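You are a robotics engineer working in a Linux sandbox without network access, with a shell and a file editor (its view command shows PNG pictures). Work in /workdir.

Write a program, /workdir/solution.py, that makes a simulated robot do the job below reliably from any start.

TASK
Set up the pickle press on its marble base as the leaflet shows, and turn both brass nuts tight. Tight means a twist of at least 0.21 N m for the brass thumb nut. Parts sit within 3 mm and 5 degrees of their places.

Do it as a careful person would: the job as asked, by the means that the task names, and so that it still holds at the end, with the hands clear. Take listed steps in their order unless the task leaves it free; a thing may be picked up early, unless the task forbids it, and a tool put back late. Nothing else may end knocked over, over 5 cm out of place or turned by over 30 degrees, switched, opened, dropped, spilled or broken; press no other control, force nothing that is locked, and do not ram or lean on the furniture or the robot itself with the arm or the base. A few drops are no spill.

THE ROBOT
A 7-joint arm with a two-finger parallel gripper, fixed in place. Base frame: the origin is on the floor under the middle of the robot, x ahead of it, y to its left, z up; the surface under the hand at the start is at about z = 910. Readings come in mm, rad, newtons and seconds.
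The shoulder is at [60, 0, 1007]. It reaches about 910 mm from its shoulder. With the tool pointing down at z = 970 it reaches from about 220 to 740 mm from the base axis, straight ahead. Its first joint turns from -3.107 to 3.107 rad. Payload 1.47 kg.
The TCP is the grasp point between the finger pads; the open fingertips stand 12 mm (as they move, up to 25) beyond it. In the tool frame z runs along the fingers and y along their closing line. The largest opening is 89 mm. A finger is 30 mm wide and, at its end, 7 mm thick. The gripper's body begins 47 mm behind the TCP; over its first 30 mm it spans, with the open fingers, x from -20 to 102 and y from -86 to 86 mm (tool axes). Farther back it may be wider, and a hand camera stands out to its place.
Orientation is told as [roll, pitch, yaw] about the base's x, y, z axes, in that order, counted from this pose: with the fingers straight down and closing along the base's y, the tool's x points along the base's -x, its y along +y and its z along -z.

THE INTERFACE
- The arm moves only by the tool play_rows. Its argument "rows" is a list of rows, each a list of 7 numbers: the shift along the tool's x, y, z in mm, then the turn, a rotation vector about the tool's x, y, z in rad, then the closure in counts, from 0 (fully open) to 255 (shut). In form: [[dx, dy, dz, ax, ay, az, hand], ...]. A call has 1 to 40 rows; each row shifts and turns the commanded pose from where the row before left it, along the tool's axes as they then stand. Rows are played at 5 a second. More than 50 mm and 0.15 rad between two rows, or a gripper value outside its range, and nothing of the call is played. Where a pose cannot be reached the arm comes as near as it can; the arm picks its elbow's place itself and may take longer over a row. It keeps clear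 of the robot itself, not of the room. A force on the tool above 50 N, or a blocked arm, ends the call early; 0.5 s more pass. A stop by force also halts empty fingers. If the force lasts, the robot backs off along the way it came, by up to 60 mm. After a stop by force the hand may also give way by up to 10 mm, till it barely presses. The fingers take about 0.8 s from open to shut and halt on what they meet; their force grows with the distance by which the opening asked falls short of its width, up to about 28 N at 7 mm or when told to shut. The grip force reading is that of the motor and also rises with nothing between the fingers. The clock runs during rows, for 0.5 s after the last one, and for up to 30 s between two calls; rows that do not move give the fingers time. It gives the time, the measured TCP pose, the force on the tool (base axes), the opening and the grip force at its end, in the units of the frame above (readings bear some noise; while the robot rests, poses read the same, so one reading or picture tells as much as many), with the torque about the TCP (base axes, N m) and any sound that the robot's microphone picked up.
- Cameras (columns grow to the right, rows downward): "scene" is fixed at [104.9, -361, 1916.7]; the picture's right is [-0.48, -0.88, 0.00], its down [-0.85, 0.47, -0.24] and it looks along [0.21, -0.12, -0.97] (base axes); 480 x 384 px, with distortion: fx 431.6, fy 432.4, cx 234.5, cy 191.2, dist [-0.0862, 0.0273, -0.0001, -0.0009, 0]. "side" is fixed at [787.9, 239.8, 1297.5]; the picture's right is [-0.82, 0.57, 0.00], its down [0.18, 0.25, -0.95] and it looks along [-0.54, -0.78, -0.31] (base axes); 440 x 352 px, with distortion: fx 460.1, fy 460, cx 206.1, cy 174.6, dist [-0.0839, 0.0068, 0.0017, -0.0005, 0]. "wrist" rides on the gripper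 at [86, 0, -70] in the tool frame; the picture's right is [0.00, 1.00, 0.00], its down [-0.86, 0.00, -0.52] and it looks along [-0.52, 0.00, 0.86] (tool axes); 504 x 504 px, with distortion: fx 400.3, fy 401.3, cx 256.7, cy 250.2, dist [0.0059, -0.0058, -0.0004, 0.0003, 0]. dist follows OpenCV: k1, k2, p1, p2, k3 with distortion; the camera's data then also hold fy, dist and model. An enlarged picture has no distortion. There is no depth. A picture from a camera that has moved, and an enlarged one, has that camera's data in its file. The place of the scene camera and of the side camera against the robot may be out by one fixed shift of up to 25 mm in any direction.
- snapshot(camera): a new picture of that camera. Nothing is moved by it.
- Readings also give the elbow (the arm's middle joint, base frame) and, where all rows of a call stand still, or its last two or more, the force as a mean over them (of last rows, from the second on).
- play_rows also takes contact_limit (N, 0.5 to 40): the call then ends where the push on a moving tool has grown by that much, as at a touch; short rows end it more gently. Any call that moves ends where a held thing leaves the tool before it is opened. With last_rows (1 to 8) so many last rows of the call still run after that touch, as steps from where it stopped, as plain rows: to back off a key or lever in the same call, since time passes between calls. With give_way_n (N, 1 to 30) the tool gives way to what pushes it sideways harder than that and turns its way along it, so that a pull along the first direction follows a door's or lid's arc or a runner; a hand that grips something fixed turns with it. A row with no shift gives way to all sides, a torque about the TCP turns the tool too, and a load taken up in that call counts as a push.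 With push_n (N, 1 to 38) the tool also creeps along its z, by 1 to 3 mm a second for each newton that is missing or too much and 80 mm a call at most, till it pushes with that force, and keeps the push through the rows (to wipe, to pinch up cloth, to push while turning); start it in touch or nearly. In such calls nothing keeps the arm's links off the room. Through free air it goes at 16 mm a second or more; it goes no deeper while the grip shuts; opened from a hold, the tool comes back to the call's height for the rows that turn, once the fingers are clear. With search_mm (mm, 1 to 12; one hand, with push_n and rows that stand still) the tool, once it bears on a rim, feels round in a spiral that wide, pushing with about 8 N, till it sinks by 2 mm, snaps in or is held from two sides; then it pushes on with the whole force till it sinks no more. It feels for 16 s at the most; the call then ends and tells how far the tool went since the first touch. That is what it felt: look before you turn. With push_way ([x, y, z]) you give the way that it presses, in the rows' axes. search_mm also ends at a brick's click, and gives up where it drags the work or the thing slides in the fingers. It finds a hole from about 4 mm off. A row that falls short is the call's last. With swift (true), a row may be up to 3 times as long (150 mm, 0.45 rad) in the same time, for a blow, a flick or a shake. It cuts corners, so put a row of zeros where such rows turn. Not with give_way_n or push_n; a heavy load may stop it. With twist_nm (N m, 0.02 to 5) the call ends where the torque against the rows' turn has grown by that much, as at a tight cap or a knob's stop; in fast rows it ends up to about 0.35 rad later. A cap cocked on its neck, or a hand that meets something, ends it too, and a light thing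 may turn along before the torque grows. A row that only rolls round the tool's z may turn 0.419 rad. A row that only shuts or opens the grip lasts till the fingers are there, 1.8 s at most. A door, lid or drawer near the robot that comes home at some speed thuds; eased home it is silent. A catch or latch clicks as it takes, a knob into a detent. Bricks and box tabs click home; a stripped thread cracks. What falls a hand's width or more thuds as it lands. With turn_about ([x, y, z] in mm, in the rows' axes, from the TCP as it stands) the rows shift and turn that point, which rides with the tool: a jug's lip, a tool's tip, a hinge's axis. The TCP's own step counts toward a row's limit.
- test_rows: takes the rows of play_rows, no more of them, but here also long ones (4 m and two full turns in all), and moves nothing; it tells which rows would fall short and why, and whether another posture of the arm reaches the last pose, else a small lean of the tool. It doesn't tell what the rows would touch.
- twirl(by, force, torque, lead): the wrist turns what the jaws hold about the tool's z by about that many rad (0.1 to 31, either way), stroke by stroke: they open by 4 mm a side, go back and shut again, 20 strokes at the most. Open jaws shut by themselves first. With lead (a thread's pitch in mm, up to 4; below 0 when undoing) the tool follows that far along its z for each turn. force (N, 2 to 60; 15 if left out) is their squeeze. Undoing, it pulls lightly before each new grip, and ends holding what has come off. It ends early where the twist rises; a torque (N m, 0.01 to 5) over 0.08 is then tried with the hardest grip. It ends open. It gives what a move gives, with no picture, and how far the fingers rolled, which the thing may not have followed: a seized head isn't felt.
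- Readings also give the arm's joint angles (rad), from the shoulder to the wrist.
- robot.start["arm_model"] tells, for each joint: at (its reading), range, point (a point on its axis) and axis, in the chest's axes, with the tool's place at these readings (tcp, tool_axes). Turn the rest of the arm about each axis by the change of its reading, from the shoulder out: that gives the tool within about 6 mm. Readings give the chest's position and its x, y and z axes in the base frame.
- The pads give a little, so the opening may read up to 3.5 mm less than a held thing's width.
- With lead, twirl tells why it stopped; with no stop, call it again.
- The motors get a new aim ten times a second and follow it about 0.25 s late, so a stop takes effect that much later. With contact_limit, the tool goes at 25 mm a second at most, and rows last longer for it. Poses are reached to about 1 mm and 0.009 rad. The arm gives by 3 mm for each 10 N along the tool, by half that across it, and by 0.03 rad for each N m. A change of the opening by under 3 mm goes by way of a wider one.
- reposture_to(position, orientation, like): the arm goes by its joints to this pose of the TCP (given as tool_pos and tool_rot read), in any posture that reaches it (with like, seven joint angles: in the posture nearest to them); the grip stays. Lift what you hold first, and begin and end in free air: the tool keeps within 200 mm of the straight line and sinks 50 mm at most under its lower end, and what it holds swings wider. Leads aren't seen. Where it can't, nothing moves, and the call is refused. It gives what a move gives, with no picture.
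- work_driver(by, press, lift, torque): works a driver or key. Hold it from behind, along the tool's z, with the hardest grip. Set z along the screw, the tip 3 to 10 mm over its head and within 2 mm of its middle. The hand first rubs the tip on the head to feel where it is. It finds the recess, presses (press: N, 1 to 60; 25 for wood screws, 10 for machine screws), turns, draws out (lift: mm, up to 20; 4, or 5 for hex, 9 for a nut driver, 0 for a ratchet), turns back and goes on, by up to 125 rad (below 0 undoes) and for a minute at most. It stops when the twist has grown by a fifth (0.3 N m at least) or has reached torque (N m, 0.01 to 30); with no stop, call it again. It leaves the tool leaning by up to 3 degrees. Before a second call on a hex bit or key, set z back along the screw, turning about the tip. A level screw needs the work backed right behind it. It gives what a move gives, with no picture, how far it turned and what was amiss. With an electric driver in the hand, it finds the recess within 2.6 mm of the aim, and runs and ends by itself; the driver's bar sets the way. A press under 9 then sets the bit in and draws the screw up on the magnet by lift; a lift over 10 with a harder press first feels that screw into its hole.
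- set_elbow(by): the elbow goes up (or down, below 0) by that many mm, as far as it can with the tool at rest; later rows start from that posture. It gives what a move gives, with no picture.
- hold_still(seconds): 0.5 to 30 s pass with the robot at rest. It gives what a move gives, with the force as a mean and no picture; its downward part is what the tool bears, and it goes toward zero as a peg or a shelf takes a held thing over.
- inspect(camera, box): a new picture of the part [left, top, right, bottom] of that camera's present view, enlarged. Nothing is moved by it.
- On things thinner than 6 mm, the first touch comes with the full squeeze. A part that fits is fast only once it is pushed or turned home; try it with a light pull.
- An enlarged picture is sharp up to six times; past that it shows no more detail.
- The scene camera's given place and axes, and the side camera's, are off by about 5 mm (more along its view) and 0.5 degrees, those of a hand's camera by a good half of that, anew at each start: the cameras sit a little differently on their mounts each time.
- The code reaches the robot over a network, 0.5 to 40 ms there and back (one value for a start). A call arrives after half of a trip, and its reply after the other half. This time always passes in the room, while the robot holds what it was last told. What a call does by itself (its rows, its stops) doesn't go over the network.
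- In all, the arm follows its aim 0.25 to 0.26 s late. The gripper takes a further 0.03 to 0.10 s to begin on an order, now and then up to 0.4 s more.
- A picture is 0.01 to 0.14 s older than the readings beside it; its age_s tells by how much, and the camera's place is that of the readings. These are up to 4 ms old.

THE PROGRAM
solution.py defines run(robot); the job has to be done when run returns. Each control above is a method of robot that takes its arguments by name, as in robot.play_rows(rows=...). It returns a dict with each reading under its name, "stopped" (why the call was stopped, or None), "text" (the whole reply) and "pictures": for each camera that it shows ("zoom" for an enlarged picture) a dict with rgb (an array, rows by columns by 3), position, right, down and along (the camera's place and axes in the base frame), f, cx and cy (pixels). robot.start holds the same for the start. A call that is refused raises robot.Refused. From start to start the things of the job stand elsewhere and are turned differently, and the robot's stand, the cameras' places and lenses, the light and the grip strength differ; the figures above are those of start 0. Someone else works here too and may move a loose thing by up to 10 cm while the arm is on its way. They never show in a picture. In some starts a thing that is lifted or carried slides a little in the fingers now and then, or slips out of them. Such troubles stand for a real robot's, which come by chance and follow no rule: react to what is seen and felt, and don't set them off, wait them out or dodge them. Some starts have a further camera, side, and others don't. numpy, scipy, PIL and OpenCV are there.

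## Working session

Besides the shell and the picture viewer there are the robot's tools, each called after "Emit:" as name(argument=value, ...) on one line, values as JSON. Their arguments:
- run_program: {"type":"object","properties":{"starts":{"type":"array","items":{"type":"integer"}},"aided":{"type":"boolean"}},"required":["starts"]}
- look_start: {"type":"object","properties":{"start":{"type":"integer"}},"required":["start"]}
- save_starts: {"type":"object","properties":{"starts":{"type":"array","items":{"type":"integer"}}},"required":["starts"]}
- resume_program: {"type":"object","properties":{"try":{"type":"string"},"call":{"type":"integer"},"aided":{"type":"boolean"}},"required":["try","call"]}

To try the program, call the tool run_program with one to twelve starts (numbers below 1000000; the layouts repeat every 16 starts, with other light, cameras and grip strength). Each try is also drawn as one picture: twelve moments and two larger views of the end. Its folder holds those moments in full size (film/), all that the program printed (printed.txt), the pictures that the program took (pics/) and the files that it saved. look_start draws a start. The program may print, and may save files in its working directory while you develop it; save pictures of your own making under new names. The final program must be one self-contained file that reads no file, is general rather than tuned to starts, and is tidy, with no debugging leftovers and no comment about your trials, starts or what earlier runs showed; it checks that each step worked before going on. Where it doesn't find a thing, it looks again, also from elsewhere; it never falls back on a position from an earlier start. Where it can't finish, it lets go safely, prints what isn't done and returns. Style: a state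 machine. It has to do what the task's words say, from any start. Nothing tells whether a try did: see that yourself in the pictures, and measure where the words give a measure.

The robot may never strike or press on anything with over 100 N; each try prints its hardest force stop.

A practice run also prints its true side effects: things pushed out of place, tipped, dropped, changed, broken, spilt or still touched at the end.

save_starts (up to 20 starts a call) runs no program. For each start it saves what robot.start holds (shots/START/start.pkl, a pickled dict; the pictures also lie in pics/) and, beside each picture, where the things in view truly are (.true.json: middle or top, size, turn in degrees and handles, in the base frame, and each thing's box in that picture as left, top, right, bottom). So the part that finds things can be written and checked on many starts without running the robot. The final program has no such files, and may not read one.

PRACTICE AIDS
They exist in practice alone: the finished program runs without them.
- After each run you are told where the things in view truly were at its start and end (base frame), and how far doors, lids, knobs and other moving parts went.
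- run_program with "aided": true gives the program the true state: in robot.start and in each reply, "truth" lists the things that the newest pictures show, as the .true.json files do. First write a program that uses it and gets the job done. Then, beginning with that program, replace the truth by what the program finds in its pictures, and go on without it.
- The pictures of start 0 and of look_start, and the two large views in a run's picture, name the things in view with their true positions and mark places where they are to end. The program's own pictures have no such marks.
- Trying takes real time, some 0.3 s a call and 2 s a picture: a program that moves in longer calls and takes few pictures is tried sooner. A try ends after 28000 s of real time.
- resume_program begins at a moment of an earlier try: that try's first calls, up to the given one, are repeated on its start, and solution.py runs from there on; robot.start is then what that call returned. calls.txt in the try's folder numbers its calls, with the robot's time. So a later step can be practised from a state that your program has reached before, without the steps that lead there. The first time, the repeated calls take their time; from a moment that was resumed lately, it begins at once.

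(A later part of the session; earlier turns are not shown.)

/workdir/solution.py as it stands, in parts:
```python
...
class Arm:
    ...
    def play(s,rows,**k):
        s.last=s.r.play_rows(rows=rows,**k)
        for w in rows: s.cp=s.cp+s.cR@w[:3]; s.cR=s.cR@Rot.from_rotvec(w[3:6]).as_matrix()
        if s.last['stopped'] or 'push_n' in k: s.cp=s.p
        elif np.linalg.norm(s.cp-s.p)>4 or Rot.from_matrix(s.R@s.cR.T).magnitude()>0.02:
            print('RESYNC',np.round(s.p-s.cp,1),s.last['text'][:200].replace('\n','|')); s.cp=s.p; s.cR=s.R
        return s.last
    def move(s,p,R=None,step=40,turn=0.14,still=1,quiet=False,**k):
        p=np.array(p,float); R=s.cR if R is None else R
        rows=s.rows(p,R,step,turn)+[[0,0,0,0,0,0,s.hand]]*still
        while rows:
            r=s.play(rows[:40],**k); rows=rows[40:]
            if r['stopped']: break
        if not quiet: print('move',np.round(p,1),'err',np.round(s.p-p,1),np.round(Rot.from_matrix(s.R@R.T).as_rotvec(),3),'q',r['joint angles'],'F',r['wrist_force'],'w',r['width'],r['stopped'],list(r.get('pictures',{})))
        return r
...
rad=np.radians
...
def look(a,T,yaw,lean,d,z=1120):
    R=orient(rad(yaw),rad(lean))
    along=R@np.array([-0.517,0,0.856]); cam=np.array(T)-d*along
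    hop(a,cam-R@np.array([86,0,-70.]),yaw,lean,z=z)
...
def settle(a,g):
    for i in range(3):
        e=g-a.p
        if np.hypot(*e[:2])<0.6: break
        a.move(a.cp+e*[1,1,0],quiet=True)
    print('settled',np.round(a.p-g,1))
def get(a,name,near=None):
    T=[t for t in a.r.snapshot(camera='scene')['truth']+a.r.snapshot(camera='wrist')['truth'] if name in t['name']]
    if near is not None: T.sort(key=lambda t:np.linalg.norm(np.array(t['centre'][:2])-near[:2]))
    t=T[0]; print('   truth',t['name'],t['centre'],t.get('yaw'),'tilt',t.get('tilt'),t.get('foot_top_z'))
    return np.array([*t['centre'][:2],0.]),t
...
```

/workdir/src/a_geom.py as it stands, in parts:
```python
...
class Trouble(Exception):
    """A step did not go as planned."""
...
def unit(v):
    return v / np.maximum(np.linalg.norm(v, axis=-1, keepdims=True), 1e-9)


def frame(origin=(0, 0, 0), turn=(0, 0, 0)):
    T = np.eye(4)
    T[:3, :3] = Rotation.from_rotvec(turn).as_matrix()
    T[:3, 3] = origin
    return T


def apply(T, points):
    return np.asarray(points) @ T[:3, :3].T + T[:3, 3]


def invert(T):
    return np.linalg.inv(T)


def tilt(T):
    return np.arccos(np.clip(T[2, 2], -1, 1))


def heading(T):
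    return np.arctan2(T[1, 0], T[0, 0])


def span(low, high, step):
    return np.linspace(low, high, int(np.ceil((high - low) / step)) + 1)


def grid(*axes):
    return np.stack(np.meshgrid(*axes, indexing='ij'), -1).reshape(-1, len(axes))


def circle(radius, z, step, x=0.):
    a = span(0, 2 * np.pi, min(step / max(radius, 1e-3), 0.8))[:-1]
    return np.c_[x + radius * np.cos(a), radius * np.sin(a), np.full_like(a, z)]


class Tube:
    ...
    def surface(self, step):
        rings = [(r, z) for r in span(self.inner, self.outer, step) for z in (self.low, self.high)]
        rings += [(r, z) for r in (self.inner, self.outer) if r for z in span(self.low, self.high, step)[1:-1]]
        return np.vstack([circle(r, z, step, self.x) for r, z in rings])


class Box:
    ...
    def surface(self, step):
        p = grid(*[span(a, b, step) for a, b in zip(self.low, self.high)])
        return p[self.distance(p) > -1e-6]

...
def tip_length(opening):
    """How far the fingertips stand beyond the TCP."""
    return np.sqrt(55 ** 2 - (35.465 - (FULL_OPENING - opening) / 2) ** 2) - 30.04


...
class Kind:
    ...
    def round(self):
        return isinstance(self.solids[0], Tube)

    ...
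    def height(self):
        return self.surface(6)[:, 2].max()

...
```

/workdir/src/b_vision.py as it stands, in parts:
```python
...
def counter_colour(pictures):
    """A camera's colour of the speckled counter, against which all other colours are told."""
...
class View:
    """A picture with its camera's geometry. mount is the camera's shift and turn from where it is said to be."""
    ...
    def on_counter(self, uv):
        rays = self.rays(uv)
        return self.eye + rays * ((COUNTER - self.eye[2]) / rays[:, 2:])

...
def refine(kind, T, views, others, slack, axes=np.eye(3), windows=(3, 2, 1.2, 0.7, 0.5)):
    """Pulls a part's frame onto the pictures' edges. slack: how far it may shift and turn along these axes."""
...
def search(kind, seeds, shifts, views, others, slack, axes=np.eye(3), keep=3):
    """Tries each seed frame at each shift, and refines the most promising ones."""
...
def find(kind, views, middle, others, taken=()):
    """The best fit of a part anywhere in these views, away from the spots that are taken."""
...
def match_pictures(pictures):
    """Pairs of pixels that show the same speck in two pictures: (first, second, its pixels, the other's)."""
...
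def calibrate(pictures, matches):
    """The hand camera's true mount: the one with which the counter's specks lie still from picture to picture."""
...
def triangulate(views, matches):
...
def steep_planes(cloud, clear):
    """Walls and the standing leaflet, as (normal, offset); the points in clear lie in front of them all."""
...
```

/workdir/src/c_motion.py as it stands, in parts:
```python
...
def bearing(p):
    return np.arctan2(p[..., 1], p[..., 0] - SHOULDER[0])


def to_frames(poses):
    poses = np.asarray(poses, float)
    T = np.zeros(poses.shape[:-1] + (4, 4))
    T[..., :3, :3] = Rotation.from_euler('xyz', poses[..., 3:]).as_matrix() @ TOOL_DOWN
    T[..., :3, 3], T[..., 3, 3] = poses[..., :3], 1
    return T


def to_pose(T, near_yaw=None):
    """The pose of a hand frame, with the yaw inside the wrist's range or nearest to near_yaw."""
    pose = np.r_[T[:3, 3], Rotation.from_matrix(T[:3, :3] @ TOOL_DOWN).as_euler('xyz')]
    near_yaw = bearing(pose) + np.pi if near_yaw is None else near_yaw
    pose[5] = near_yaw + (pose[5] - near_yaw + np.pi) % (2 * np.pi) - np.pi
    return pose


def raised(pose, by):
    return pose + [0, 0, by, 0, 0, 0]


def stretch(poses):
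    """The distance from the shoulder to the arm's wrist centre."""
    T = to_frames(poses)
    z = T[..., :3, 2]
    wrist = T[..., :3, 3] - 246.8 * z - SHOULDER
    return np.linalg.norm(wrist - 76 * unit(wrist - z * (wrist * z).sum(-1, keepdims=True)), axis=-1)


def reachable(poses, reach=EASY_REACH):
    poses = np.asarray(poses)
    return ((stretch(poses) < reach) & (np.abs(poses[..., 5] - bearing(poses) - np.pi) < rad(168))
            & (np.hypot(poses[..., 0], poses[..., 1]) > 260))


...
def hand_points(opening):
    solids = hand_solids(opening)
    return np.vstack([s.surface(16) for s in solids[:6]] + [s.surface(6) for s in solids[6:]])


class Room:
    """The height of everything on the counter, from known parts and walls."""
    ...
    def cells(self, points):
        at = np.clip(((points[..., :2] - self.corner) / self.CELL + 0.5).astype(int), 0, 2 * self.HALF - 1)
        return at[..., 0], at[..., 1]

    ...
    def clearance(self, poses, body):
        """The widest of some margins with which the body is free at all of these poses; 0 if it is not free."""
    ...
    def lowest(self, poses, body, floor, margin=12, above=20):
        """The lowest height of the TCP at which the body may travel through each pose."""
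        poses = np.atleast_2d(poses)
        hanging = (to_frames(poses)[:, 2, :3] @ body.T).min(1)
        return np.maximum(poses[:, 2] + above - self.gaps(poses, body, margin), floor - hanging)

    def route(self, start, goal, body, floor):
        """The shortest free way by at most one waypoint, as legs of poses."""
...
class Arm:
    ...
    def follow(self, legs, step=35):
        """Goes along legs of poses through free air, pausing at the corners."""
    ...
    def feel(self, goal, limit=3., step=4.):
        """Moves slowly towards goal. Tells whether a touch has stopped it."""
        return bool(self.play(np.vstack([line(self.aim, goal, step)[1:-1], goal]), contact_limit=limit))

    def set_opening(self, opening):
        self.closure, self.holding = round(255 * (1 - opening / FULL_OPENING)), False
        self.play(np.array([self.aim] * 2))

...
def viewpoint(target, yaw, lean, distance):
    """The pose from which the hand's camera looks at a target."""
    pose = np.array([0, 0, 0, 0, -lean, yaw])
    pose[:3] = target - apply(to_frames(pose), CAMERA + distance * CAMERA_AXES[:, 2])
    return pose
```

```bash
cd /workdir && cat > src/d_grasp.py <<'E'

# ---------------------------------------------------------------- grasps

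@dataclass(frozen=True)
class Grip:
    """How a kind of part is held. Heights are in the part's frame."""
    width: float                 # what the opening reads with the part between the pads
    opening: float               # the opening with which the fingers go around it
    middle: float                # height of the place that is pinched
    bottom: float                # the fingertips stay above this height
    leans: tuple                 # turns about the closing line, in degrees; they add reach
    rim: float = 0.              # radius of the rim, if that is what is pinched
    shift: float = 0.            # how far off its middle it is held, towards the camera


LEANS = (0, 8, -8, 15, -15, 22, -22)
GRIPS = {DISH: Grip(6, 15, 18, 11.5, LEANS[:5], rim=62.2),
         BASKET: Grip(5.6, 16, 58, 46.5, LEANS[:5], rim=44.2),
         PLATE: Grip(20, 38, 25, 12.5, LEANS),
         BLOCK: Grip(41.2, 58, 20, 8, LEANS),
         BAR: Grip(32, 48, 9, 1, (0, 8, 15, 22), shift=12),
         NUT: Grip(29.6, 44, 10.5, 1.5, LEANS)}
PAD = 14.                        # half the width of a pad


@dataclass(eq=False)
class Part:
    kind: Kind
    seat: tuple = (0, 0, 0)      # its place, in the base's frame
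    entry: float = 0.            # how far above that place it begins to be guided
    T: np.ndarray = None         # where it was last seen
    done: bool = False
    troubles: int = 0
    hint: np.ndarray = None      # where to look first while its frame is unknown
    blocked: list = field(default_factory=list)    # closing lines along which the fingers met something

    @property
    def middle(self):
        return apply(self.T, UP * self.kind.height / 2)


def about(point, turn):
    return frame(point, turn) @ frame(-np.asarray(point))


def holds(kind):
    """The hand's frames in the part's frame, but for turns about the part's axis, each with its cost."""
    grip = GRIPS[kind]
    for side in (1, -1) if grip.rim else (1,):
        for lean in rad(grip.leans):
            hand = to_frames([0, 0, 0, 0, -lean, 0])
            depth = (grip.middle - grip.bottom - PAD * abs(np.sin(lean))) / np.cos(lean)
            hand[:3, 3] = [-grip.shift, side * grip.rim, grip.middle] + hand[:3, 2] * (depth - tip_length(grip.width))
            yield hand, 350 * abs(lean)


def spins(kind):
    return [frame(turn=UP * a) for a in rad(np.arange(0, 360, 15 if kind.round else 180))]


def held_points(kind, in_hand):
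    return np.vstack([hand_points(GRIPS[kind].width), apply(in_hand, kind.surface(7))])


def backed(pose, by):
    """The pose drawn back along the fingers."""
    return pose - np.r_[to_frames(pose)[:3, 2] * by, 0, 0, 0]


def tightness(room, poses, opening):
    """The cost of having the hand at these poses, which grows as things come nearer."""
    return {0: np.inf, 2: 200, 6: 60, 12: 0}[room.clearance(poses, hand_points(opening))]


def placings(room, kind, hold, goal, entry):
    """The poses in which the hand can set a part down at a goal, each with its cost."""
    found = []
    for spin in spins(kind):
        pose = to_pose(goal @ spin @ hold)
        way = [pose, raised(pose, entry + 4)]
        if reachable(way, FULL_REACH).all():
            cost = tightness(room, way, GRIPS[kind].width + 10) + 4 * max(0, stretch(raised(pose, entry + 25)) - 630)
            if cost < np.inf:
                found.append((pose, cost))
    return found

E
cat > src/e_job.py <<'E'

# ---------------------------------------------------------------- the job

THREAD_LEAD, THREAD_LENGTH, TIGHT = 1.25, 6.5, 0.32
# Where the camera looks during the survey: the spot (outwards and leftwards from the base), the hand's yaw from
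# the base's bearing, and its lean.
SURVEY = [(0, 200, 30, -8), (-20, 240, 70, 15), (-140, 240, 70, 15), (-170, 0, 160, -22),
          (-140, -260, 290, 15), (-20, -260, 290, 15), (0, -220, 330, -8)]


def within_reach(pose):
    """The nearest pose along the line from the shoulder that the arm reaches with ease."""
    out = np.r_[unit(pose[:2] - SHOULDER[:2]), 0, 0, 0, 0]
    for shift in sorted(range(-400, 200, 10), key=abs):
        if reachable(pose + shift * out, EASY_REACH - 3):
            return pose + shift * out
    raise Trouble('that place is out of reach')


class Job:
    """The state machine: each state is a method that returns the next one."""

    def __init__(self, robot):
        self.robot, self.arm = robot, Arm(robot)
        self.base = Part(BASE)
        self.parts = [Part(DISH, (0, 0, 24), 4), Part(BASKET, (0, 0, 29), 6), Part(PLATE, (0, 0, 73.5), 22),
                      Part(BLOCK, (0, 0, 84.5), 26), Part(BAR, (0, 0, 125), 25),
                      Part(NUT, (POST_X, 0, 149.5), 0.5), Part(NUT, (-POST_X, 0, 149.5), 0.5)]
        self.part = self.base        # the part being worked on
        self.planes = []
        self.middle = None           # the middle of the workplace
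        self.grasp = None            # the hand's frame in the part's frame, as planned
        self.in_hand = None          # the part's frame in the tool frame, as last measured
        self.aside = None            # where the part is being put, if not in its place
        self.final = None            # the hand's pose for letting go of it
        self.trouble = None

    def run(self):
        state = self.survey
        while state:
            try:
                state = state()
            except Trouble as trouble:
                print(f'{self.part.kind.name}: {trouble}')
                self.trouble = trouble
                self.part.troubles += 1
                state = self.recover if self.part.troubles < 8 else self.give_up

    # ------------------------------------------------------------ what is known

    def known(self, but=None):
        return [p for p in [self.base] + self.parts if p.T is not None and p is not but]

    def others(self, part):
        return [(p.kind.solids, p.T) for p in self.known(part)]

    def room(self, without=None):
        return Room(self.middle, self.planes, self.known(without))

    def floor(self, but=None):
        """The height above which nothing loose can be, even if it has been moved unseen."""
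        return max([COUNTER + 40] + [COUNTER + 24 + p.kind.height for p in self.parts if not p.done and p is not but])

    def place_of(self, part):
        """The frame in which a part belongs: on the base's axis, as far as the part that guides it allows."""
        goal = self.base.T @ frame(part.seat)
        if part.kind in (BASKET, PLATE, BLOCK):
            off = (self.parts[self.parts.index(part) - 1].T[:3, 3] - goal[:3, 3]) * [1, 1, 0]
            goal[:3, 3] += off - unit(off) * min(np.linalg.norm(off), 0.6)
        return goal

    def goal(self):
        return self.place_of(self.part) if self.aside is None else self.aside

    def misplaced(self, part, T, sunk=0.):
        """How far a frame is from the part's place: sideways at the farthest end, upwards, and in tilt."""
        place = self.base.T @ frame(part.seat)
        ends = np.array([[0, 0, 0.]] if part.kind.round else [[POST_X, 0, 0], [-POST_X, 0, 0]])
        apart = [np.linalg.norm((apply(T, e) - apply(place, ends))[:, :2], axis=1).max() for e in (ends, -ends)]
        return min(apart), T[2, 3] - place[2, 3] + sunk, tilt(T)

    def surroundings(self, part, by):
        return apply(part.T, part.kind.surface(6))[::5, None] + by * np.vstack([np.eye(3), -np.eye(3)])

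    def track(self, part, view, spread=9.):
        """Fits a resting part near where it was last seen."""
        step = 0.75 * part.kind.step
        shifts = grid(span(-spread, spread, step), span(-spread, spread, step), [0.])
        slack = [5, 5, 0.2, 0.001, 0.001, 0.05] if part is self.base else [5, 5, 3, 0.02, 0.02, 0.05]
        return search(part.kind, [part.T], shifts, [view], self.others(part), slack)

    def find_in(self, part, views):
        """Looks for a part all over these views."""
        taken = [p.middle for p in self.known(part) if p.kind is part.kind]
        fit = find(part.kind, views, self.middle, self.others(part), taken)
        if fit.good and part is self.base:
            upright = frame([*fit.T[:2, 3], COUNTER], UP * heading(fit.T))
            if part.T is not None and upright[:3, 0] @ part.T[:3, 0] < 0:
                upright = upright @ frame(turn=UP * np.pi)
            fit = refine(BASE, upright, views, self.others(part), [5, 5, 0.2, 0.001, 0.001, 0.05])
        return fit

    def measure_in_hand(self):
        """Sees how the held part sits in the fingers now; it may have slid or turned."""
        part, hand = self.part, self.arm.T
        part.T = hand @ self.in_hand
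        view = self.arm.look(self.surroundings(part, 12).reshape(-1, 3))
        step = 0.75 * part.kind.step
        shifts = grid(span(-7, 7, step), [0.], span(-5, 19, step)) @ hand[:3, :3].T
        slack = [4, 0.7, 4, 0.02 if GRIPS[part.kind].rim else 0.005, 0.02, 0.01]
        pinch, best = apply(hand, [0, 0, 18]), Fit(part.T)
        for turns in ([0], [-30, -20, -12, -6, 6, 12, 20, 30]):
            seeds = [about(pinch, hand[:3, 1] * rad(a)) @ part.T for a in turns]
            fit = search(part.kind, seeds, shifts, [view], self.others(part), slack, hand[:3, :3])
            best = fit if fit.score > best.score + 0.03 else best
            if best.edges > 0.7:
                break
        if not best.good:
            raise Trouble('it cannot be made out between the fingers')
        part.T, self.in_hand = best.T, invert(hand) @ best.T

    def check_press(self, view):
        """Follows the base, and what is set up on it, if it has been moved."""
        fit = self.track(self.base, view, 6)
        if fit.edges < 0.55:
            fit = max(fit, self.find_in(self.base, [view]), key=lambda f: f.score)
        motion = fit.T @ invert(self.base.T)
        posts = apply(self.base.T, [[POST_X, 0, 150], [-POST_X, 0, 150]])
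        if fit.good and np.abs(apply(motion, posts) - posts).max() > 1.2:
            for part in [self.base] + [p for p in self.parts if p.done]:
                part.T = motion @ part.T

    # ------------------------------------------------------------ moving about

    def travel(self, goal):
        arm = self.arm
        if arm.holding:
            room, floor = self.room(self.part), self.floor(self.part)
            body = held_points(self.part.kind, self.in_hand)
        else:
            room, floor, body = self.room(), self.floor(), hand_points(round(arm.opening))
        arm.follow(room.route(arm.aim, goal, body, floor), 28 if arm.holding else 35)
        arm.settle(goal)

    def look_at(self, target, yaw):
        """Takes the camera to where it sees a target from above, at about this yaw."""
        room, body = self.room(), hand_points(round(self.arm.opening))
        for turn in rad([0, 40, -40, 90, -90, 150, -150]):
            around = bearing(target) + np.clip(yaw + turn - bearing(target), rad(35), rad(325))
            pose = viewpoint(target, around, 0., 300)
            pose[2] = max(pose[2], room.lowest(pose, body, self.floor())[0])
            if pose[2] < 1200:
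                self.travel(within_reach(pose))
                return self.arm.look()
        raise Trouble('there is no room for a look')

    def tour(self):
        """Goes round the workplace, well above it, and takes pictures: (picture, hand) for each."""
        arm, ahead = self.arm, bearing(self.middle)
        out, left = np.array([np.cos(ahead), np.sin(ahead), 0]), np.array([-np.sin(ahead), np.cos(ahead), 0])
        arm.set_opening(FULL_OPENING)
        shots = []
        for e, t, yaw, lean in SURVEY[::1 if arm.aim[5] - ahead < np.pi else -1]:
            spot = np.r_[self.middle[:2], COUNTER] + e * out + t * left
            pose = within_reach(viewpoint(spot, ahead + rad(yaw), rad(lean), 400 if lean > -15 else 340))
            if self.planes and not shots:
                self.travel(pose)
            else:
                arm.move(pose, 40)
                arm.settle()
            shots.append((arm.picture(), arm.hand()))
        return shots

    def withdraw(self, by):
        """Draws the open hand back from a part, upwards as far as the arm reaches."""
        arm = self.arm
        first = backed(arm.aim, min(by, 28))
        arm.follow([first[None], within_reach(raised(first, max(by - 28, 0)))[None]], 14)

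    # ------------------------------------------------------------ finding things

    def survey(self):
        """Finds the workplace, checks the hand camera's mount, and maps the walls and the parts."""
        arm, picture = self.arm, self.robot.start['pictures']['scene']
        self.middle = View(picture).on_counter([[picture['cx'], picture['cy']]])[0]
        ahead = bearing(self.middle)
        start = np.r_[SHOULDER[0] + 340 * np.cos(ahead), 340 * np.sin(ahead), 1220, 0, 0, 0]
        start[5] = np.clip(arm.aim[5], ahead + rad(20), ahead + rad(340))
        arm.move(start, 40)
        start[5] = ahead + rad(20 if start[5] - ahead < np.pi else 340)
        arm.move(start)
        arm.settle()
        shots = [(arm.picture(), arm.hand())]
        fit = self.find_in(self.base, [View(shots[0][0], counter=counter_colour([shots[0][0]]), hand=arm.hand())])
        if fit.good:
            self.middle = fit.T[:3, 3]
        shots += self.tour()

        pictures = [p for p, _ in shots]
        matches = match_pictures(pictures)
        arm.mount, arm.counter = calibrate(pictures, matches), counter_colour(pictures)
        views = [View(p, arm.mount, arm.counter, hand) for p, hand in shots]
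        for part in [self.base] + self.parts:
            fit = self.find_in(part, views)
            part.T = fit.T if fit.good else None
        if self.base.T is None:
            raise Trouble('it is nowhere to be seen')
        self.middle = self.base.T[:3, 3]
        self.planes = steep_planes(triangulate(views, matches), np.array([p.middle for p in self.known()]))
        return self.next_part

    def next_part(self):
        self.part = next((p for p in self.parts if not p.done), None)
        if self.part is None:
            self.part = self.base
            return self.finish
        return self.locate if self.part.T is None else self.approach

    def locate(self):
        """Looks for the part: first around where it was, from two sides, then all over the counter."""
        part, views = self.part, []
        part.T = None
        if part.hint is not None:
            self.arm.set_opening(FULL_OPENING)
            spot = np.r_[part.hint[:2], COUNTER + 20]
            for turn in (0, rad(60) * np.sign(bearing(spot) + np.pi - self.arm.aim[5])):
                views.append(self.look_at(spot, self.arm.aim[5] + turn))
        fit = self.find_in(part, views) if views else Fit(np.eye(4))
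        if fit.edges < 0.6 or not fit.good:
            views += [View(p, self.arm.mount, self.arm.counter, hand) for p, hand in self.tour()]
            fit = self.find_in(part, views)
        if not fit.good:
            raise Trouble('it is nowhere to be seen')
        part.T, part.blocked = fit.T, []
        return self.approach

    # ------------------------------------------------------------ picking up

    def free_spots(self, part):
        """Frames on the open counter in front of the base where a part can be put down for a new grasp."""
        room, ahead, spots = self.room(part), bearing(self.middle), []
        for r, a in grid([470, 420, 370], rad([0, 12, -12, 24, -24])):
            spot = frame([SHOULDER[0] + r * np.cos(ahead + a), r * np.sin(ahead + a), COUNTER], UP * (ahead + rad(60)))
            around = np.vstack([circle(k * (part.kind.radius + 45), 0, 6) for k in span(0.1, 1, 0.1)])
            if room.maps[0][room.cells(apply(spot, around))].max() < COUNTER + 1:
                spots.append(spot)
        return spots

    def hover(self, room, pose, opening):
        """The pose, back along the fingers, from which the hand looks at a part and goes in."""
        poses = np.array([backed(pose, by) for by in range(45, 160, 5)])
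        free = poses[:, 2] >= room.lowest(poses, hand_points(opening), self.floor(), margin=6, above=25)
        return poses[free.argmax()] if free.any() else None

    def plan_pick(self):
        """Chooses the grasp, and with it whether the part goes to its place or first to a free spot."""
        part, grip = self.part, GRIPS[self.part.kind]
        room, whole = self.room(part), self.room()
        for aside in [None] + self.free_spots(part)[:3]:
            best, best_cost = None, np.inf
            goal, entry = (self.place_of(part), part.entry) if aside is None else (aside, 20)
            for hold, hold_cost in holds(part.kind):
                if part.kind is NUT and aside is None and hold_cost:
                    continue
                ends = placings(room, part.kind, hold, goal, entry)
                for spin in spins(part.kind) if ends else ():
                    for roll in (0,) if part.kind.round else rad([0, 6, -6, 10, -10, 14, -14]):
                        grasp = about(UP * grip.middle, [roll, 0, 0]) @ spin @ hold
                        pose = to_pose(part.T @ grasp)
                        cost = hold_cost + 600 * abs(roll) + 30 * abs(pose[5] - self.arm.aim[5])
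                        cost += min(c + 60 * abs(end[5] - pose[5]) for end, c in ends)
                        cost += 400 * sum(abs(to_frames(pose)[:3, 1] @ closing) > 0.88 for closing in part.blocked)
                        if cost >= best_cost or not reachable([pose, raised(pose, 60)]).all():
                            continue
                        cost += tightness(room, [backed(pose, by) for by in (0, 25, 50)], grip.opening)
                        hover = self.hover(whole, pose, grip.opening) if cost < best_cost else None
                        if hover is not None and reachable(hover):
                            best, best_cost = (grasp, invert(spin @ hold), hover), cost
            if best:
                self.aside = aside
                self.grasp, self.in_hand, hover = best
                return hover
        raise Trouble('the hand finds no way to take it')

    def approach(self):
        """Goes to just above the part and sees whether it is still there."""
        part, arm = self.part, self.arm
        hover = self.plan_pick()
        arm.set_opening(GRIPS[part.kind].opening)
        self.travel(hover)
        view = arm.look(self.surroundings(part, 14).reshape(-1, 3))
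        fit = self.track(part, view)
        if fit.edges < 0.7 or not fit.good:
            fit = max(fit, self.find_in(part, [view, arm.look()]), key=lambda f: f.score * f.good)
        if not fit.good:
            raise Trouble('it is no longer where it was')
        points = part.kind.surface(6) if not part.kind.round else np.array([[0, 0, 0], [0, 0, part.kind.height]])
        moved = np.abs(apply(fit.T, points) - apply(part.T, points)).max()
        part.T = fit.T
        if moved > 6:
            part.troubles += 0.5
            return self.approach if part.troubles < 8 else self.give_up
        return self.take

    def take(self):
        """Lowers the fingers around the part, shuts them and lifts it."""
        part, arm, grip = self.part, self.arm, GRIPS[self.part.kind]
        pose = to_pose(part.T @ self.grasp, arm.aim[5])
        arm.move(backed(pose, (pose[:3] - arm.aim[:3]) @ arm.T[:3, 2] - 8))
        arm.settle()
        for _ in range(3):
            touched = arm.feel(pose)
            if not touched or arm.pose[2] - pose[2] < 3:
                break
        if arm.pose[2] - pose[2] >= 3:
            part.blocked.append(arm.T[:3, 1])
            raise Trouble('the fingers met something on their way down')
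        if touched:
            arm.move(backed(arm.aim, 0.7))
        fit = self.track(part, arm.look(self.surroundings(part, 10).reshape(-1, 3)), 4)
        if not fit.good or np.abs(fit.T[:3, 3] - part.T[:3, 3]).max() > 5:
            raise Trouble('it is not between the fingers')
        arm.closure = 255
        arm.play(np.array([arm.aim] * 3))
        if abs(arm.opening - grip.width) > 2.5:
            raise Trouble(f'the fingers shut to {arm.opening:.1f} mm instead of {grip.width:.1f} mm')
        arm.holding = True
        arm.move(raised(arm.aim, 12), 4)
        return self.carry

    # ------------------------------------------------------------ setting down

    def entry(self):
        return self.part.entry if self.aside is None else 20

    def plan_placing(self):
        part = self.part
        ends = placings(self.room(part), part.kind, invert(self.in_hand), self.goal(), self.entry())
        if not ends:
            raise Trouble('the hand finds no way to set it down')
        self.final = min(ends, key=lambda end: end[1] + 60 * abs(end[0][5] - self.arm.aim[5]))[0]

    def carry(self):
        """Takes the part to above its place, or as near to that as the arm reaches at a safe height."""
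        part = self.part
        self.plan_placing()
        pose = raised(self.final, self.entry() + 10)
        pose[2] = max(pose[2], self.room(part).lowest(pose, held_points(part.kind, self.in_hand), self.floor(part), 6)[0])
        self.travel(within_reach(pose))
        return self.set_down

    def aim_at_goal(self):
        """Works out anew the pose that brings the part, as it now sits in the fingers, to its goal."""
        kind, goal, hand = self.part.kind, self.goal(), to_frames(self.final)
        T = hand @ self.in_hand
        if kind is not NUT or self.aside is not None:
            lean = np.cross(T[:3, 2], goal[:3, 2])
            hand = frame(turn=unit(lean) * np.arcsin(min(np.linalg.norm(lean), 1))) @ hand
        if not kind.round:
            turn = heading(goal) - heading(hand @ self.in_hand)
            hand = frame(turn=UP * ((turn + np.pi / 2) % np.pi - np.pi / 2)) @ hand
        hand[:3, 3] += goal[:3, 3] - (hand @ self.in_hand)[:3, 3]
        self.final = to_pose(hand, self.final[5])
        if not reachable([self.final, raised(self.final, self.entry() + 3)], FULL_REACH + 1).all():
            raise Trouble('it sits in the fingers so that its place is out of reach')

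    def lower(self):
        """Lowers the part from above its goal. Tells how far above the goal it has stopped."""
        arm = self.arm
        arm.settle(raised(self.final, self.entry() + 3))
        for _ in range(5):
            before = arm.pose[2]
            touched = arm.feel(raised(self.final, -4), step=2)
            if not touched or arm.pose[2] - self.final[2] < 1.2 or before - arm.pose[2] < 0.7:
                break
        return arm.pose[2] - self.final[2]

    def set_down(self):
        """Lines the part up with its place and lowers it until it sits."""
        part, arm = self.part, self.arm
        self.measure_in_hand()
        self.check_press(arm.look())
        for _ in range(4):
            self.aim_at_goal()
            above = raised(self.final, self.entry() + 3)
            over = np.r_[above[:2], min(max(arm.aim[2], above[2]), above[2] + 3 + 40 * reachable(raised(above, 45))), above[3:]]
            for waypoint in (np.r_[arm.aim[:2], max(arm.aim[2], above[2]), arm.aim[3:]], over, above):
                if np.abs(waypoint - arm.aim).max() > 0.002:
                    arm.feel(waypoint)
            if np.linalg.norm(arm.aim[:3] - above[:3]) < 1.5:
                self.lower()
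            self.measure_in_hand()
            off = part.T[:3, 3] - self.goal()[:3, 3]
            if self.aside is not None or (off[2] < 2.2 and np.linalg.norm(off[:2]) < 2.5):
                return self.screw if part.kind is NUT and self.aside is None else self.let_go
        raise Trouble('it does not go into its place')

    def let_go(self):
        part, arm = self.part, self.arm
        arm.set_opening(GRIPS[part.kind].width + 10)
        self.withdraw(60)
        return self.check_placed

    def check_placed(self, sunk=0.):
        """Sees that the part sits in its place."""
        part, arm = self.part, self.arm
        fit = self.track(part, arm.look(self.surroundings(part, 12).reshape(-1, 3)), 6)
        if not fit.good:
            raise Trouble('it is not where it was let go')
        part.T = fit.T
        if self.aside is not None:
            return self.approach
        self.check_press(arm.look())
        sideways, upwards, leaning = self.misplaced(part, part.T, sunk)
        if sideways > 2.8 or abs(upwards) > 2.8 or leaning > rad(3.5):
            raise Trouble(f'it sits {sideways:.1f} mm beside and {upwards:.1f} mm above its place, '
                          f'tilted by {np.degrees(leaning):.1f} degrees')
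        part.done = True
        return self.next_part

    # ------------------------------------------------------------ the nuts

    def screw(self):
        """Turns the nut down its stud until it is tight."""
        part, arm = self.part, self.arm
        start = arm.aim
        caught = arm.feel(raised(start, 3), step=1)
        arm.feel(start, step=1)
        arm.holding, rolled = False, 0.
        for _ in range(6):
            stopped = arm.call('twirl', by=31, force=15, torque=TIGHT, lead=THREAD_LEAD)
            arm.aim = arm.pose
            rolled += arm.reading['fingers rolled']
            if stopped:
                break
        arm.closure = round(255 * (1 - GRIPS[NUT].opening / FULL_OPENING))
        if 'twist' not in stopped:
            raise Trouble('it does not get tight')
        self.withdraw(20)
        part.T = frame(-UP * THREAD_LENGTH) @ self.place_of(part)
        return self.check_placed(THREAD_LENGTH)

    # ------------------------------------------------------------ trouble, and the end

    def recover(self):
        part, arm = self.part, self.arm
        if part is self.base:
            return self.survey
        if arm.holding:
            self.aside = next(iter(self.free_spots(part)), None)
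            arm.feel(raised(arm.aim, 5))
            return self.carry
        part.hint = arm.pose[:3] if isinstance(self.trouble, Lost) or part.T is None else part.middle
        if isinstance(self.trouble, Lost):
            part.T = None
            arm.call('hold_still', seconds=1.5)
        arm.set_opening(GRIPS[part.kind].opening)
        self.withdraw(60)
        return self.approach if part.blocked and part.T is not None else self.locate

    def finish(self):
        self.travel(within_reach(np.r_[self.arm.aim[:2], 1180, 0, 0, self.arm.aim[5]]))
        print('The press is set up and both nuts are tight.')

    def give_up(self):
        print('Not done: ' + ', '.join(p.kind.name for p in self.parts if not p.done))


def run(robot):
    Job(robot).run()
E
cat > dev/wrap.py <<'E'


# ======== development recorder ========
import pickle as _pk, time as _tm, traceback as _tb, io as _io, contextlib as _cl
_KN={'press base':BASE,'drip dish':DISH,'cucumber basket':BASKET,'wooden pressing plate':PLATE,'green pressing block':BLOCK,'cross bar':BAR,'brass thumb nut':NUT}
class _Rec:
    def __init__(s,r): s.r=r; s.start=r.start; s.Refused=r.Refused; s.log=[('start',{},r.start)]; s.truth=r.start.get('truth'); s.f=open('trace.txt','w'); s.t=0; s.fits=[]
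    def w(s,*a): print(f'{len(s.log)-1:3d} {s.t:5.1f}',*a,file=s.f,flush=True)
    def __getattr__(s,n):
        def call(**k):
            try: r=getattr(s.r,n)(**k)
            except s.Refused as e: s.log.append((n,k,str(e))); s.w('REFUSED',n,e); raise
            s.log.append((n,k,r)); s.t=r.get('time_s',s.t)
            if r.get('pictures'): s.truth=r.get('truth')
            else:
                snd=[l for l in r['text'].split('\n') if 'sound' in l]
                o={a:b for a,b in k.items() if a not in('rows','like','position','orientation')}
                s.w('   ',n[:5],len(k.get('rows',[])) or '',o or '',r.get('tool_pos'),np.round(np.degrees(r.get('tool_rot',0))).astype(int),'F',r.get('mean force',r.get('wrist_force')),'T',r.get('wrist_torque'),'w',r.get('width'),r.get('fingers rolled',''),(r.get('stopped') or '')[:70],snd or '')
            return r
        return call
def _cmp(rec,kind,T):
    c=apply(T,UP*kind.height/2); ts=[t for t in rec.truth or [] if _KN.get(t['name']) is kind]
    s=f'{kind.name} {np.round(c,1)} yaw {np.degrees(heading(T)):.1f} tilt {np.degrees(tilt(T)):.1f}'
    if ts:
        t=min(ts,key=lambda t:np.linalg.norm(t['centre']-c)); s+=f" ERR {np.round(c-t['centre'],1)} (yaw {t['yaw']:.0f} tilt {t['tilt']})"
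    return s
_run=run
def run(robot):
    rec=_Rec(robot); g=globals()
    def wrap(name):
        f=getattr(Job,name)
        def h(self,*a,**k):
            rec.w('==',name,self.part.kind.name); t=_tm.process_time()
            try: return f(self,*a,**k)
            except Trouble as e: rec.w('!! TROUBLE',e); raise
            finally:
                if name=='survey':
                    rec.w('mount',np.round(self.arm.mount[:3],2),np.round(self.arm.mount[3:]*1000,1),'planes',[(np.round(n,3),round(d)) for n,d in self.planes],'cpu',round(_tm.process_time()-t,1))
                    rec.truth=rec.start.get('truth')
                    for p in self.known(): rec.w('  ',_cmp(rec,p.kind,p.T))
                if name=='measure_in_hand': rec.w('  in hand',np.round(self.in_hand[:3,3],1),np.round(self.in_hand[:3,2],3))
        setattr(Job,name,h)
    for n in _STATES:
        if hasattr(Job,n): wrap(n)
    for n in ('search','find'):
        def mk(n,f):
            def h(kind,*a,**k):
                rec.depth=getattr(rec,'__dict__').get('depth',0)+1
                try: fit=f(kind,*a,**k)
                finally: rec.depth-=1
                if rec.depth==0:
                    rec.w('  ',n,f'e{fit.edges:.2f} c{fit.colour:.2f}',_cmp(rec,kind,fit.T)); rec.fits.append((len(rec.log)-1,n,kind.name,fit.T,fit.edges,fit.colour))
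                return fit
            return h
        g[n]=mk(n,g[n])
    job=Job(rec)
    try: (g.get('_main') or (lambda j:j.run()))(job)
    except BaseException: rec.w(_tb.format_exc()); print(_tb.format_exc()[-500:])
    finally: _pk.dump(dict(log=rec.log,fits=rec.fits,mount=job.arm.mount,counter=job.arm.counter,planes=job.planes),open('log.pkl','wb'))
_STATES='survey locate approach take carry set_down let_go check_placed screw recover finish give_up measure_in_hand drag audit start_thread tighten put_down'.split()
E
cat > build.sh <<'E'
#!/bin/bash
# build.sh [dev [extra.py]]
cd /workdir; cat src/*.py > solution.py
[ "$1" = dev ] && cat dev/wrap.py $2 >> solution.py
python -m py_compile solution.py && wc -l solution.py
E
chmod +x build.sh; ./build.sh dev
```

```text
1419 solution.py
```

```bash
cd /workdir && wc -l src/*.py dev/wrap.py solution.py && cat build.sh && cat src/a_geom.py
```

```text
   198 src/a_geom.py
   348 src/b_vision.py
   257 src/c_motion.py
    86 src/d_grasp.py
   470 src/e_job.py
    60 dev/wrap.py
  1419 solution.py
  2838 total
#!/bin/bash
# build.sh [dev [extra.py]]
cd /workdir; cat src/*.py > solution.py
[ "$1" = dev ] && cat dev/wrap.py $2 >> solution.py
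python -m py_compile solution.py && wc -l solution.py
"""Sets up the pickle press on its marble base and turns both brass nuts tight.

Units are mm, rad and N. A "frame" is a 4 x 4 transform; a part's frame has its origin in the middle
of its foot and z along its axis. A "pose" of the hand is [x, y, z, roll, pitch, yaw] as the robot
reads it, with the yaw unwrapped so that it tells the wrist joint's turn.
"""
from dataclasses import dataclass, field
from functools import lru_cache

import cv2
import numpy as np
from scipy import ndimage
from scipy.optimize import least_squares
from scipy.spatial.transform import Rotation

rad = np.radians
UP = np.array([0., 0., 1.])
COUNTER = 910.
SHOULDER = np.array([60., 0., 1007.])
TOOL_DOWN = np.diag([-1., 1., -1.])
FULL_OPENING = 88.9


class Trouble(Exception):
    """A step did not go as planned."""


# ---------------------------------------------------------------- geometry

def unit(v):
    return v / np.maximum(np.linalg.norm(v, axis=-1, keepdims=True), 1e-9)


def frame(origin=(0, 0, 0), turn=(0, 0, 0)):
    T = np.eye(4)
    T[:3, :3] = Rotation.from_rotvec(turn).as_matrix()
    T[:3, 3] = origin
    return T


def apply(T, points):
    return np.asarray(points) @ T[:3, :3].T + T[:3, 3]


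def invert(T):
    return np.linalg.inv(T)


def tilt(T):
    return np.arccos(np.clip(T[2, 2], -1, 1))


def heading(T):
    return np.arctan2(T[1, 0], T[0, 0])


def span(low, high, step):
    return np.linspace(low, high, int(np.ceil((high - low) / step)) + 1)


def grid(*axes):
    return np.stack(np.meshgrid(*axes, indexing='ij'), -1).reshape(-1, len(axes))


def circle(radius, z, step, x=0.):
    a = span(0, 2 * np.pi, min(step / max(radius, 1e-3), 0.8))[:-1]
    return np.c_[x + radius * np.cos(a), radius * np.sin(a), np.full_like(a, z)]


class Tube:
    """An upright cylinder, hollow if it has an inner radius."""

    def __init__(self, outer, low, high, inner=0., x=0.):
        self.outer, self.low, self.high, self.inner, self.x = outer, low, high, inner, x

    def distance(self, p):
        r = np.hypot(p[..., 0] - self.x, p[..., 1])
        d = np.maximum(r - self.outer, np.maximum(self.low - p[..., 2], p[..., 2] - self.high))
        return np.maximum(d, self.inner - r) if self.inner else d

    def surface(self, step):
        rings = [(r, z) for r in span(self.inner, self.outer, step) for z in (self.low, self.high)]
        rings += [(r, z) for r in (self.inner, self.outer) if r for z in span(self.low, self.high, step)[1:-1]]
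        return np.vstack([circle(r, z, step, self.x) for r, z in rings])


class Box:
    def __init__(self, xs, ys, zs):
        self.low, self.high = np.sort(np.array([xs, ys, zs], float)).T

    def distance(self, p):
        d = np.maximum(self.low - p, p - self.high)
        return np.maximum(d[..., 0], np.maximum(d[..., 1], d[..., 2]))

    def surface(self, step):
        p = grid(*[span(a, b, step) for a, b in zip(self.low, self.high)])
        return p[self.distance(p) > -1e-6]

    def edges(self):
        corners = grid(*zip(self.low, self.high))
        return [(a, b) for a in corners for b in corners if (a < b).sum() == 1 and (a <= b).all()]


def tip_length(opening):
    """How far the fingertips stand beyond the TCP."""
    return np.sqrt(55 ** 2 - (35.465 - (FULL_OPENING - opening) / 2) ** 2) - 30.04


def hand_solids(opening):
    """The fingers, the gripper's body, the camera and the wrist, in the tool frame."""
    y, tip = opening / 2, tip_length(opening)
    solids = [Box((-20, 20), (-54, 54), (-80, -47)), Box((-40, 40), (-54, 54), (-165, -80)),
              Box((-62, -40), (-25, 25), (-137, -93)), Box((40, 72), (-12, 12), (-135, -70)),
              Box((72, 104), (-16, 16), (-100, -53)), Tube(52, -290, -165)]
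    for s in (-1, 1):
        solids += [Box((-15, 15), (s * y, s * (y + 7)), (tip - 40, tip)),
                   Box((-8, 8), (s * (y + 7), s * (y + 13.5)), (tip - 40, tip - 9)),
                   Box((-16, 16), (s * y, s * (y + 27)), (tip - 55, tip - 36)),
                   Box((-20, 20), (s * y, s * min(y + 50, 86)), (-75, tip - 55))]
    return solids


# ---------------------------------------------------------------- the parts

@dataclass(eq=False)
class Kind:
    """Shape and look of a part."""
    name: str
    solids: list                 # the first one bears the part's colour
    colour: tuple                # mean and spread of log(R/G), log(B/G) and brightness, against the counter
    circles: list = ()           # visible round edges: radius, z, x
    limbs: list = ()             # round sides seen in outline: radius, lowest z, highest z, x
    step: float = 2.             # distance between points along its edges

    @property
    def round(self):
        return isinstance(self.solids[0], Tube)

    @property
    def height(self):
        return self.surface(6)[:, 2].max()

    @property
    def radius(self):
        return np.linalg.norm(self.surface(6)[:, :2], axis=1).max()

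    @lru_cache(maxsize=None)
    def surface(self, step):
        points = np.vstack([s.surface(step) for s in self.solids])
        return points[np.min([s.distance(points) for s in self.solids], 0) > -0.01]

    def edges(self, eye):
        """Points on the part's edges and the edges' directions, for a camera at eye (part frame)."""
        points, along = [], []
        for r, z, x in self.circles:
            points.append(circle(r, z, min(self.step, r / 5), x))
            along.append(np.cross(UP, points[-1] - [x, 0, z]) / r)
        lines = [] if self.round else self.solids[0].edges()
        for r, low, high, x in self.limbs:
            d = np.hypot(eye[0] - x, eye[1])
            if d > 1.05 * r:
                for a in np.arctan2(eye[1], eye[0] - x) + np.array([-1, 1]) * np.arccos(r / d):
                    foot = np.array([x + r * np.cos(a), r * np.sin(a), 0])
                    lines.append((foot + low * UP, foot + high * UP))
        for a, b in lines:
            length = np.linalg.norm(b - a)
            points.append(a + np.outer(span(1, length - 1, self.step), b - a) / length)
            along.append(np.tile((b - a) / length, (len(points[-1]), 1)))
        return np.vstack(points), np.vstack(along)


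POST_X = 86.
WOOD = ((0.14, -0.16, 0.05), (0.09, 0.15, 0.5))
BASE = Kind('marble base',
            [Box((-110, 110), (-72.5, 72.5), (0, 24)), Tube(55, 24, 28, 49.5)]
            + [Tube(r, 24, top, x=x) for r, top in ((7.5, 125), (4, 150)) for x in (-POST_X, POST_X)],
            ((-0.17, 0.2, 0.3), (0.07, 0.08, 0.5)),
            circles=[(49.5, 28, 0), (55, 28, 0)] + [(r, z, x) for r, z in ((7.5, 124.6), (3, 150))
                                                    for x in (-POST_X, POST_X)],
            limbs=[(r, low, high, x) for r, low, high in ((7.5, 26, 124), (4, 126, 148)) for x in (-POST_X, POST_X)],
            step=4)
DISH = Kind('drip dish', [Tube(65, 5, 10.5, 49), Tube(49, 0, 5), Tube(65, 5, 24, 62)],
            ((-0.55, 0.55, -0.1), (0.17, 0.14, 0.6)),
            circles=[(65, 23, 0), (62, 23, 0), (62, 10.5, 0), (49, 10.5, 0), (48, 5, 0), (65, 6, 0)], step=3)
BASKET = Kind('cucumber basket', [Tube(44, 40, 45), Tube(46, 0, 66, 44), Tube(44, 0, 40)],
              ((-0.3, -0.25, 0.2), (0.08, 0.2, 0.5)),
              circles=[(46.4, 65, 0), (44, 65, 0), (45, 0, 0)], limbs=[(45, 2, 62, 0)], step=2.5)
PLATE = Kind('pressing plate', [Tube(42, 0, 11), Tube(10, 11, 37)], WOOD,
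             circles=[(42, 10.5, 0), (42, 0.5, 0), (8, 37, 0)], limbs=[(10, 13, 33, 0)])
BLOCK = Kind('pressing block', [Tube(21, 28, 40), Tube(21, 0, 28, 11)],
             ((-0.6, -0.05, -0.4), (0.16, 0.12, 0.5)),
             circles=[(20.6, 39.4, 0), (20.6, 0.6, 0), (11, 0, 0)], limbs=[(21, 2, 38, 0)], step=1.5)
BAR = Kind('cross bar', [Box((-108, 108), (-16, 16), (0, 18))], WOOD,
           circles=[(5, z, x) for z in (0, 18) for x in (-POST_X, POST_X)], step=3)
NUT = Kind('thumb nut', [Tube(15, 5, 16, 4), Tube(8, 0, 5, 4)],
           ((0.1, -0.9, 0.1), (0.14, 0.35, 0.7)),
           circles=[(14.8, 15.8, 0), (4.3, 16, 0), (14.8, 5.2, 0), (8, 0, 0), (4.3, 0, 0)], step=1.2)
```

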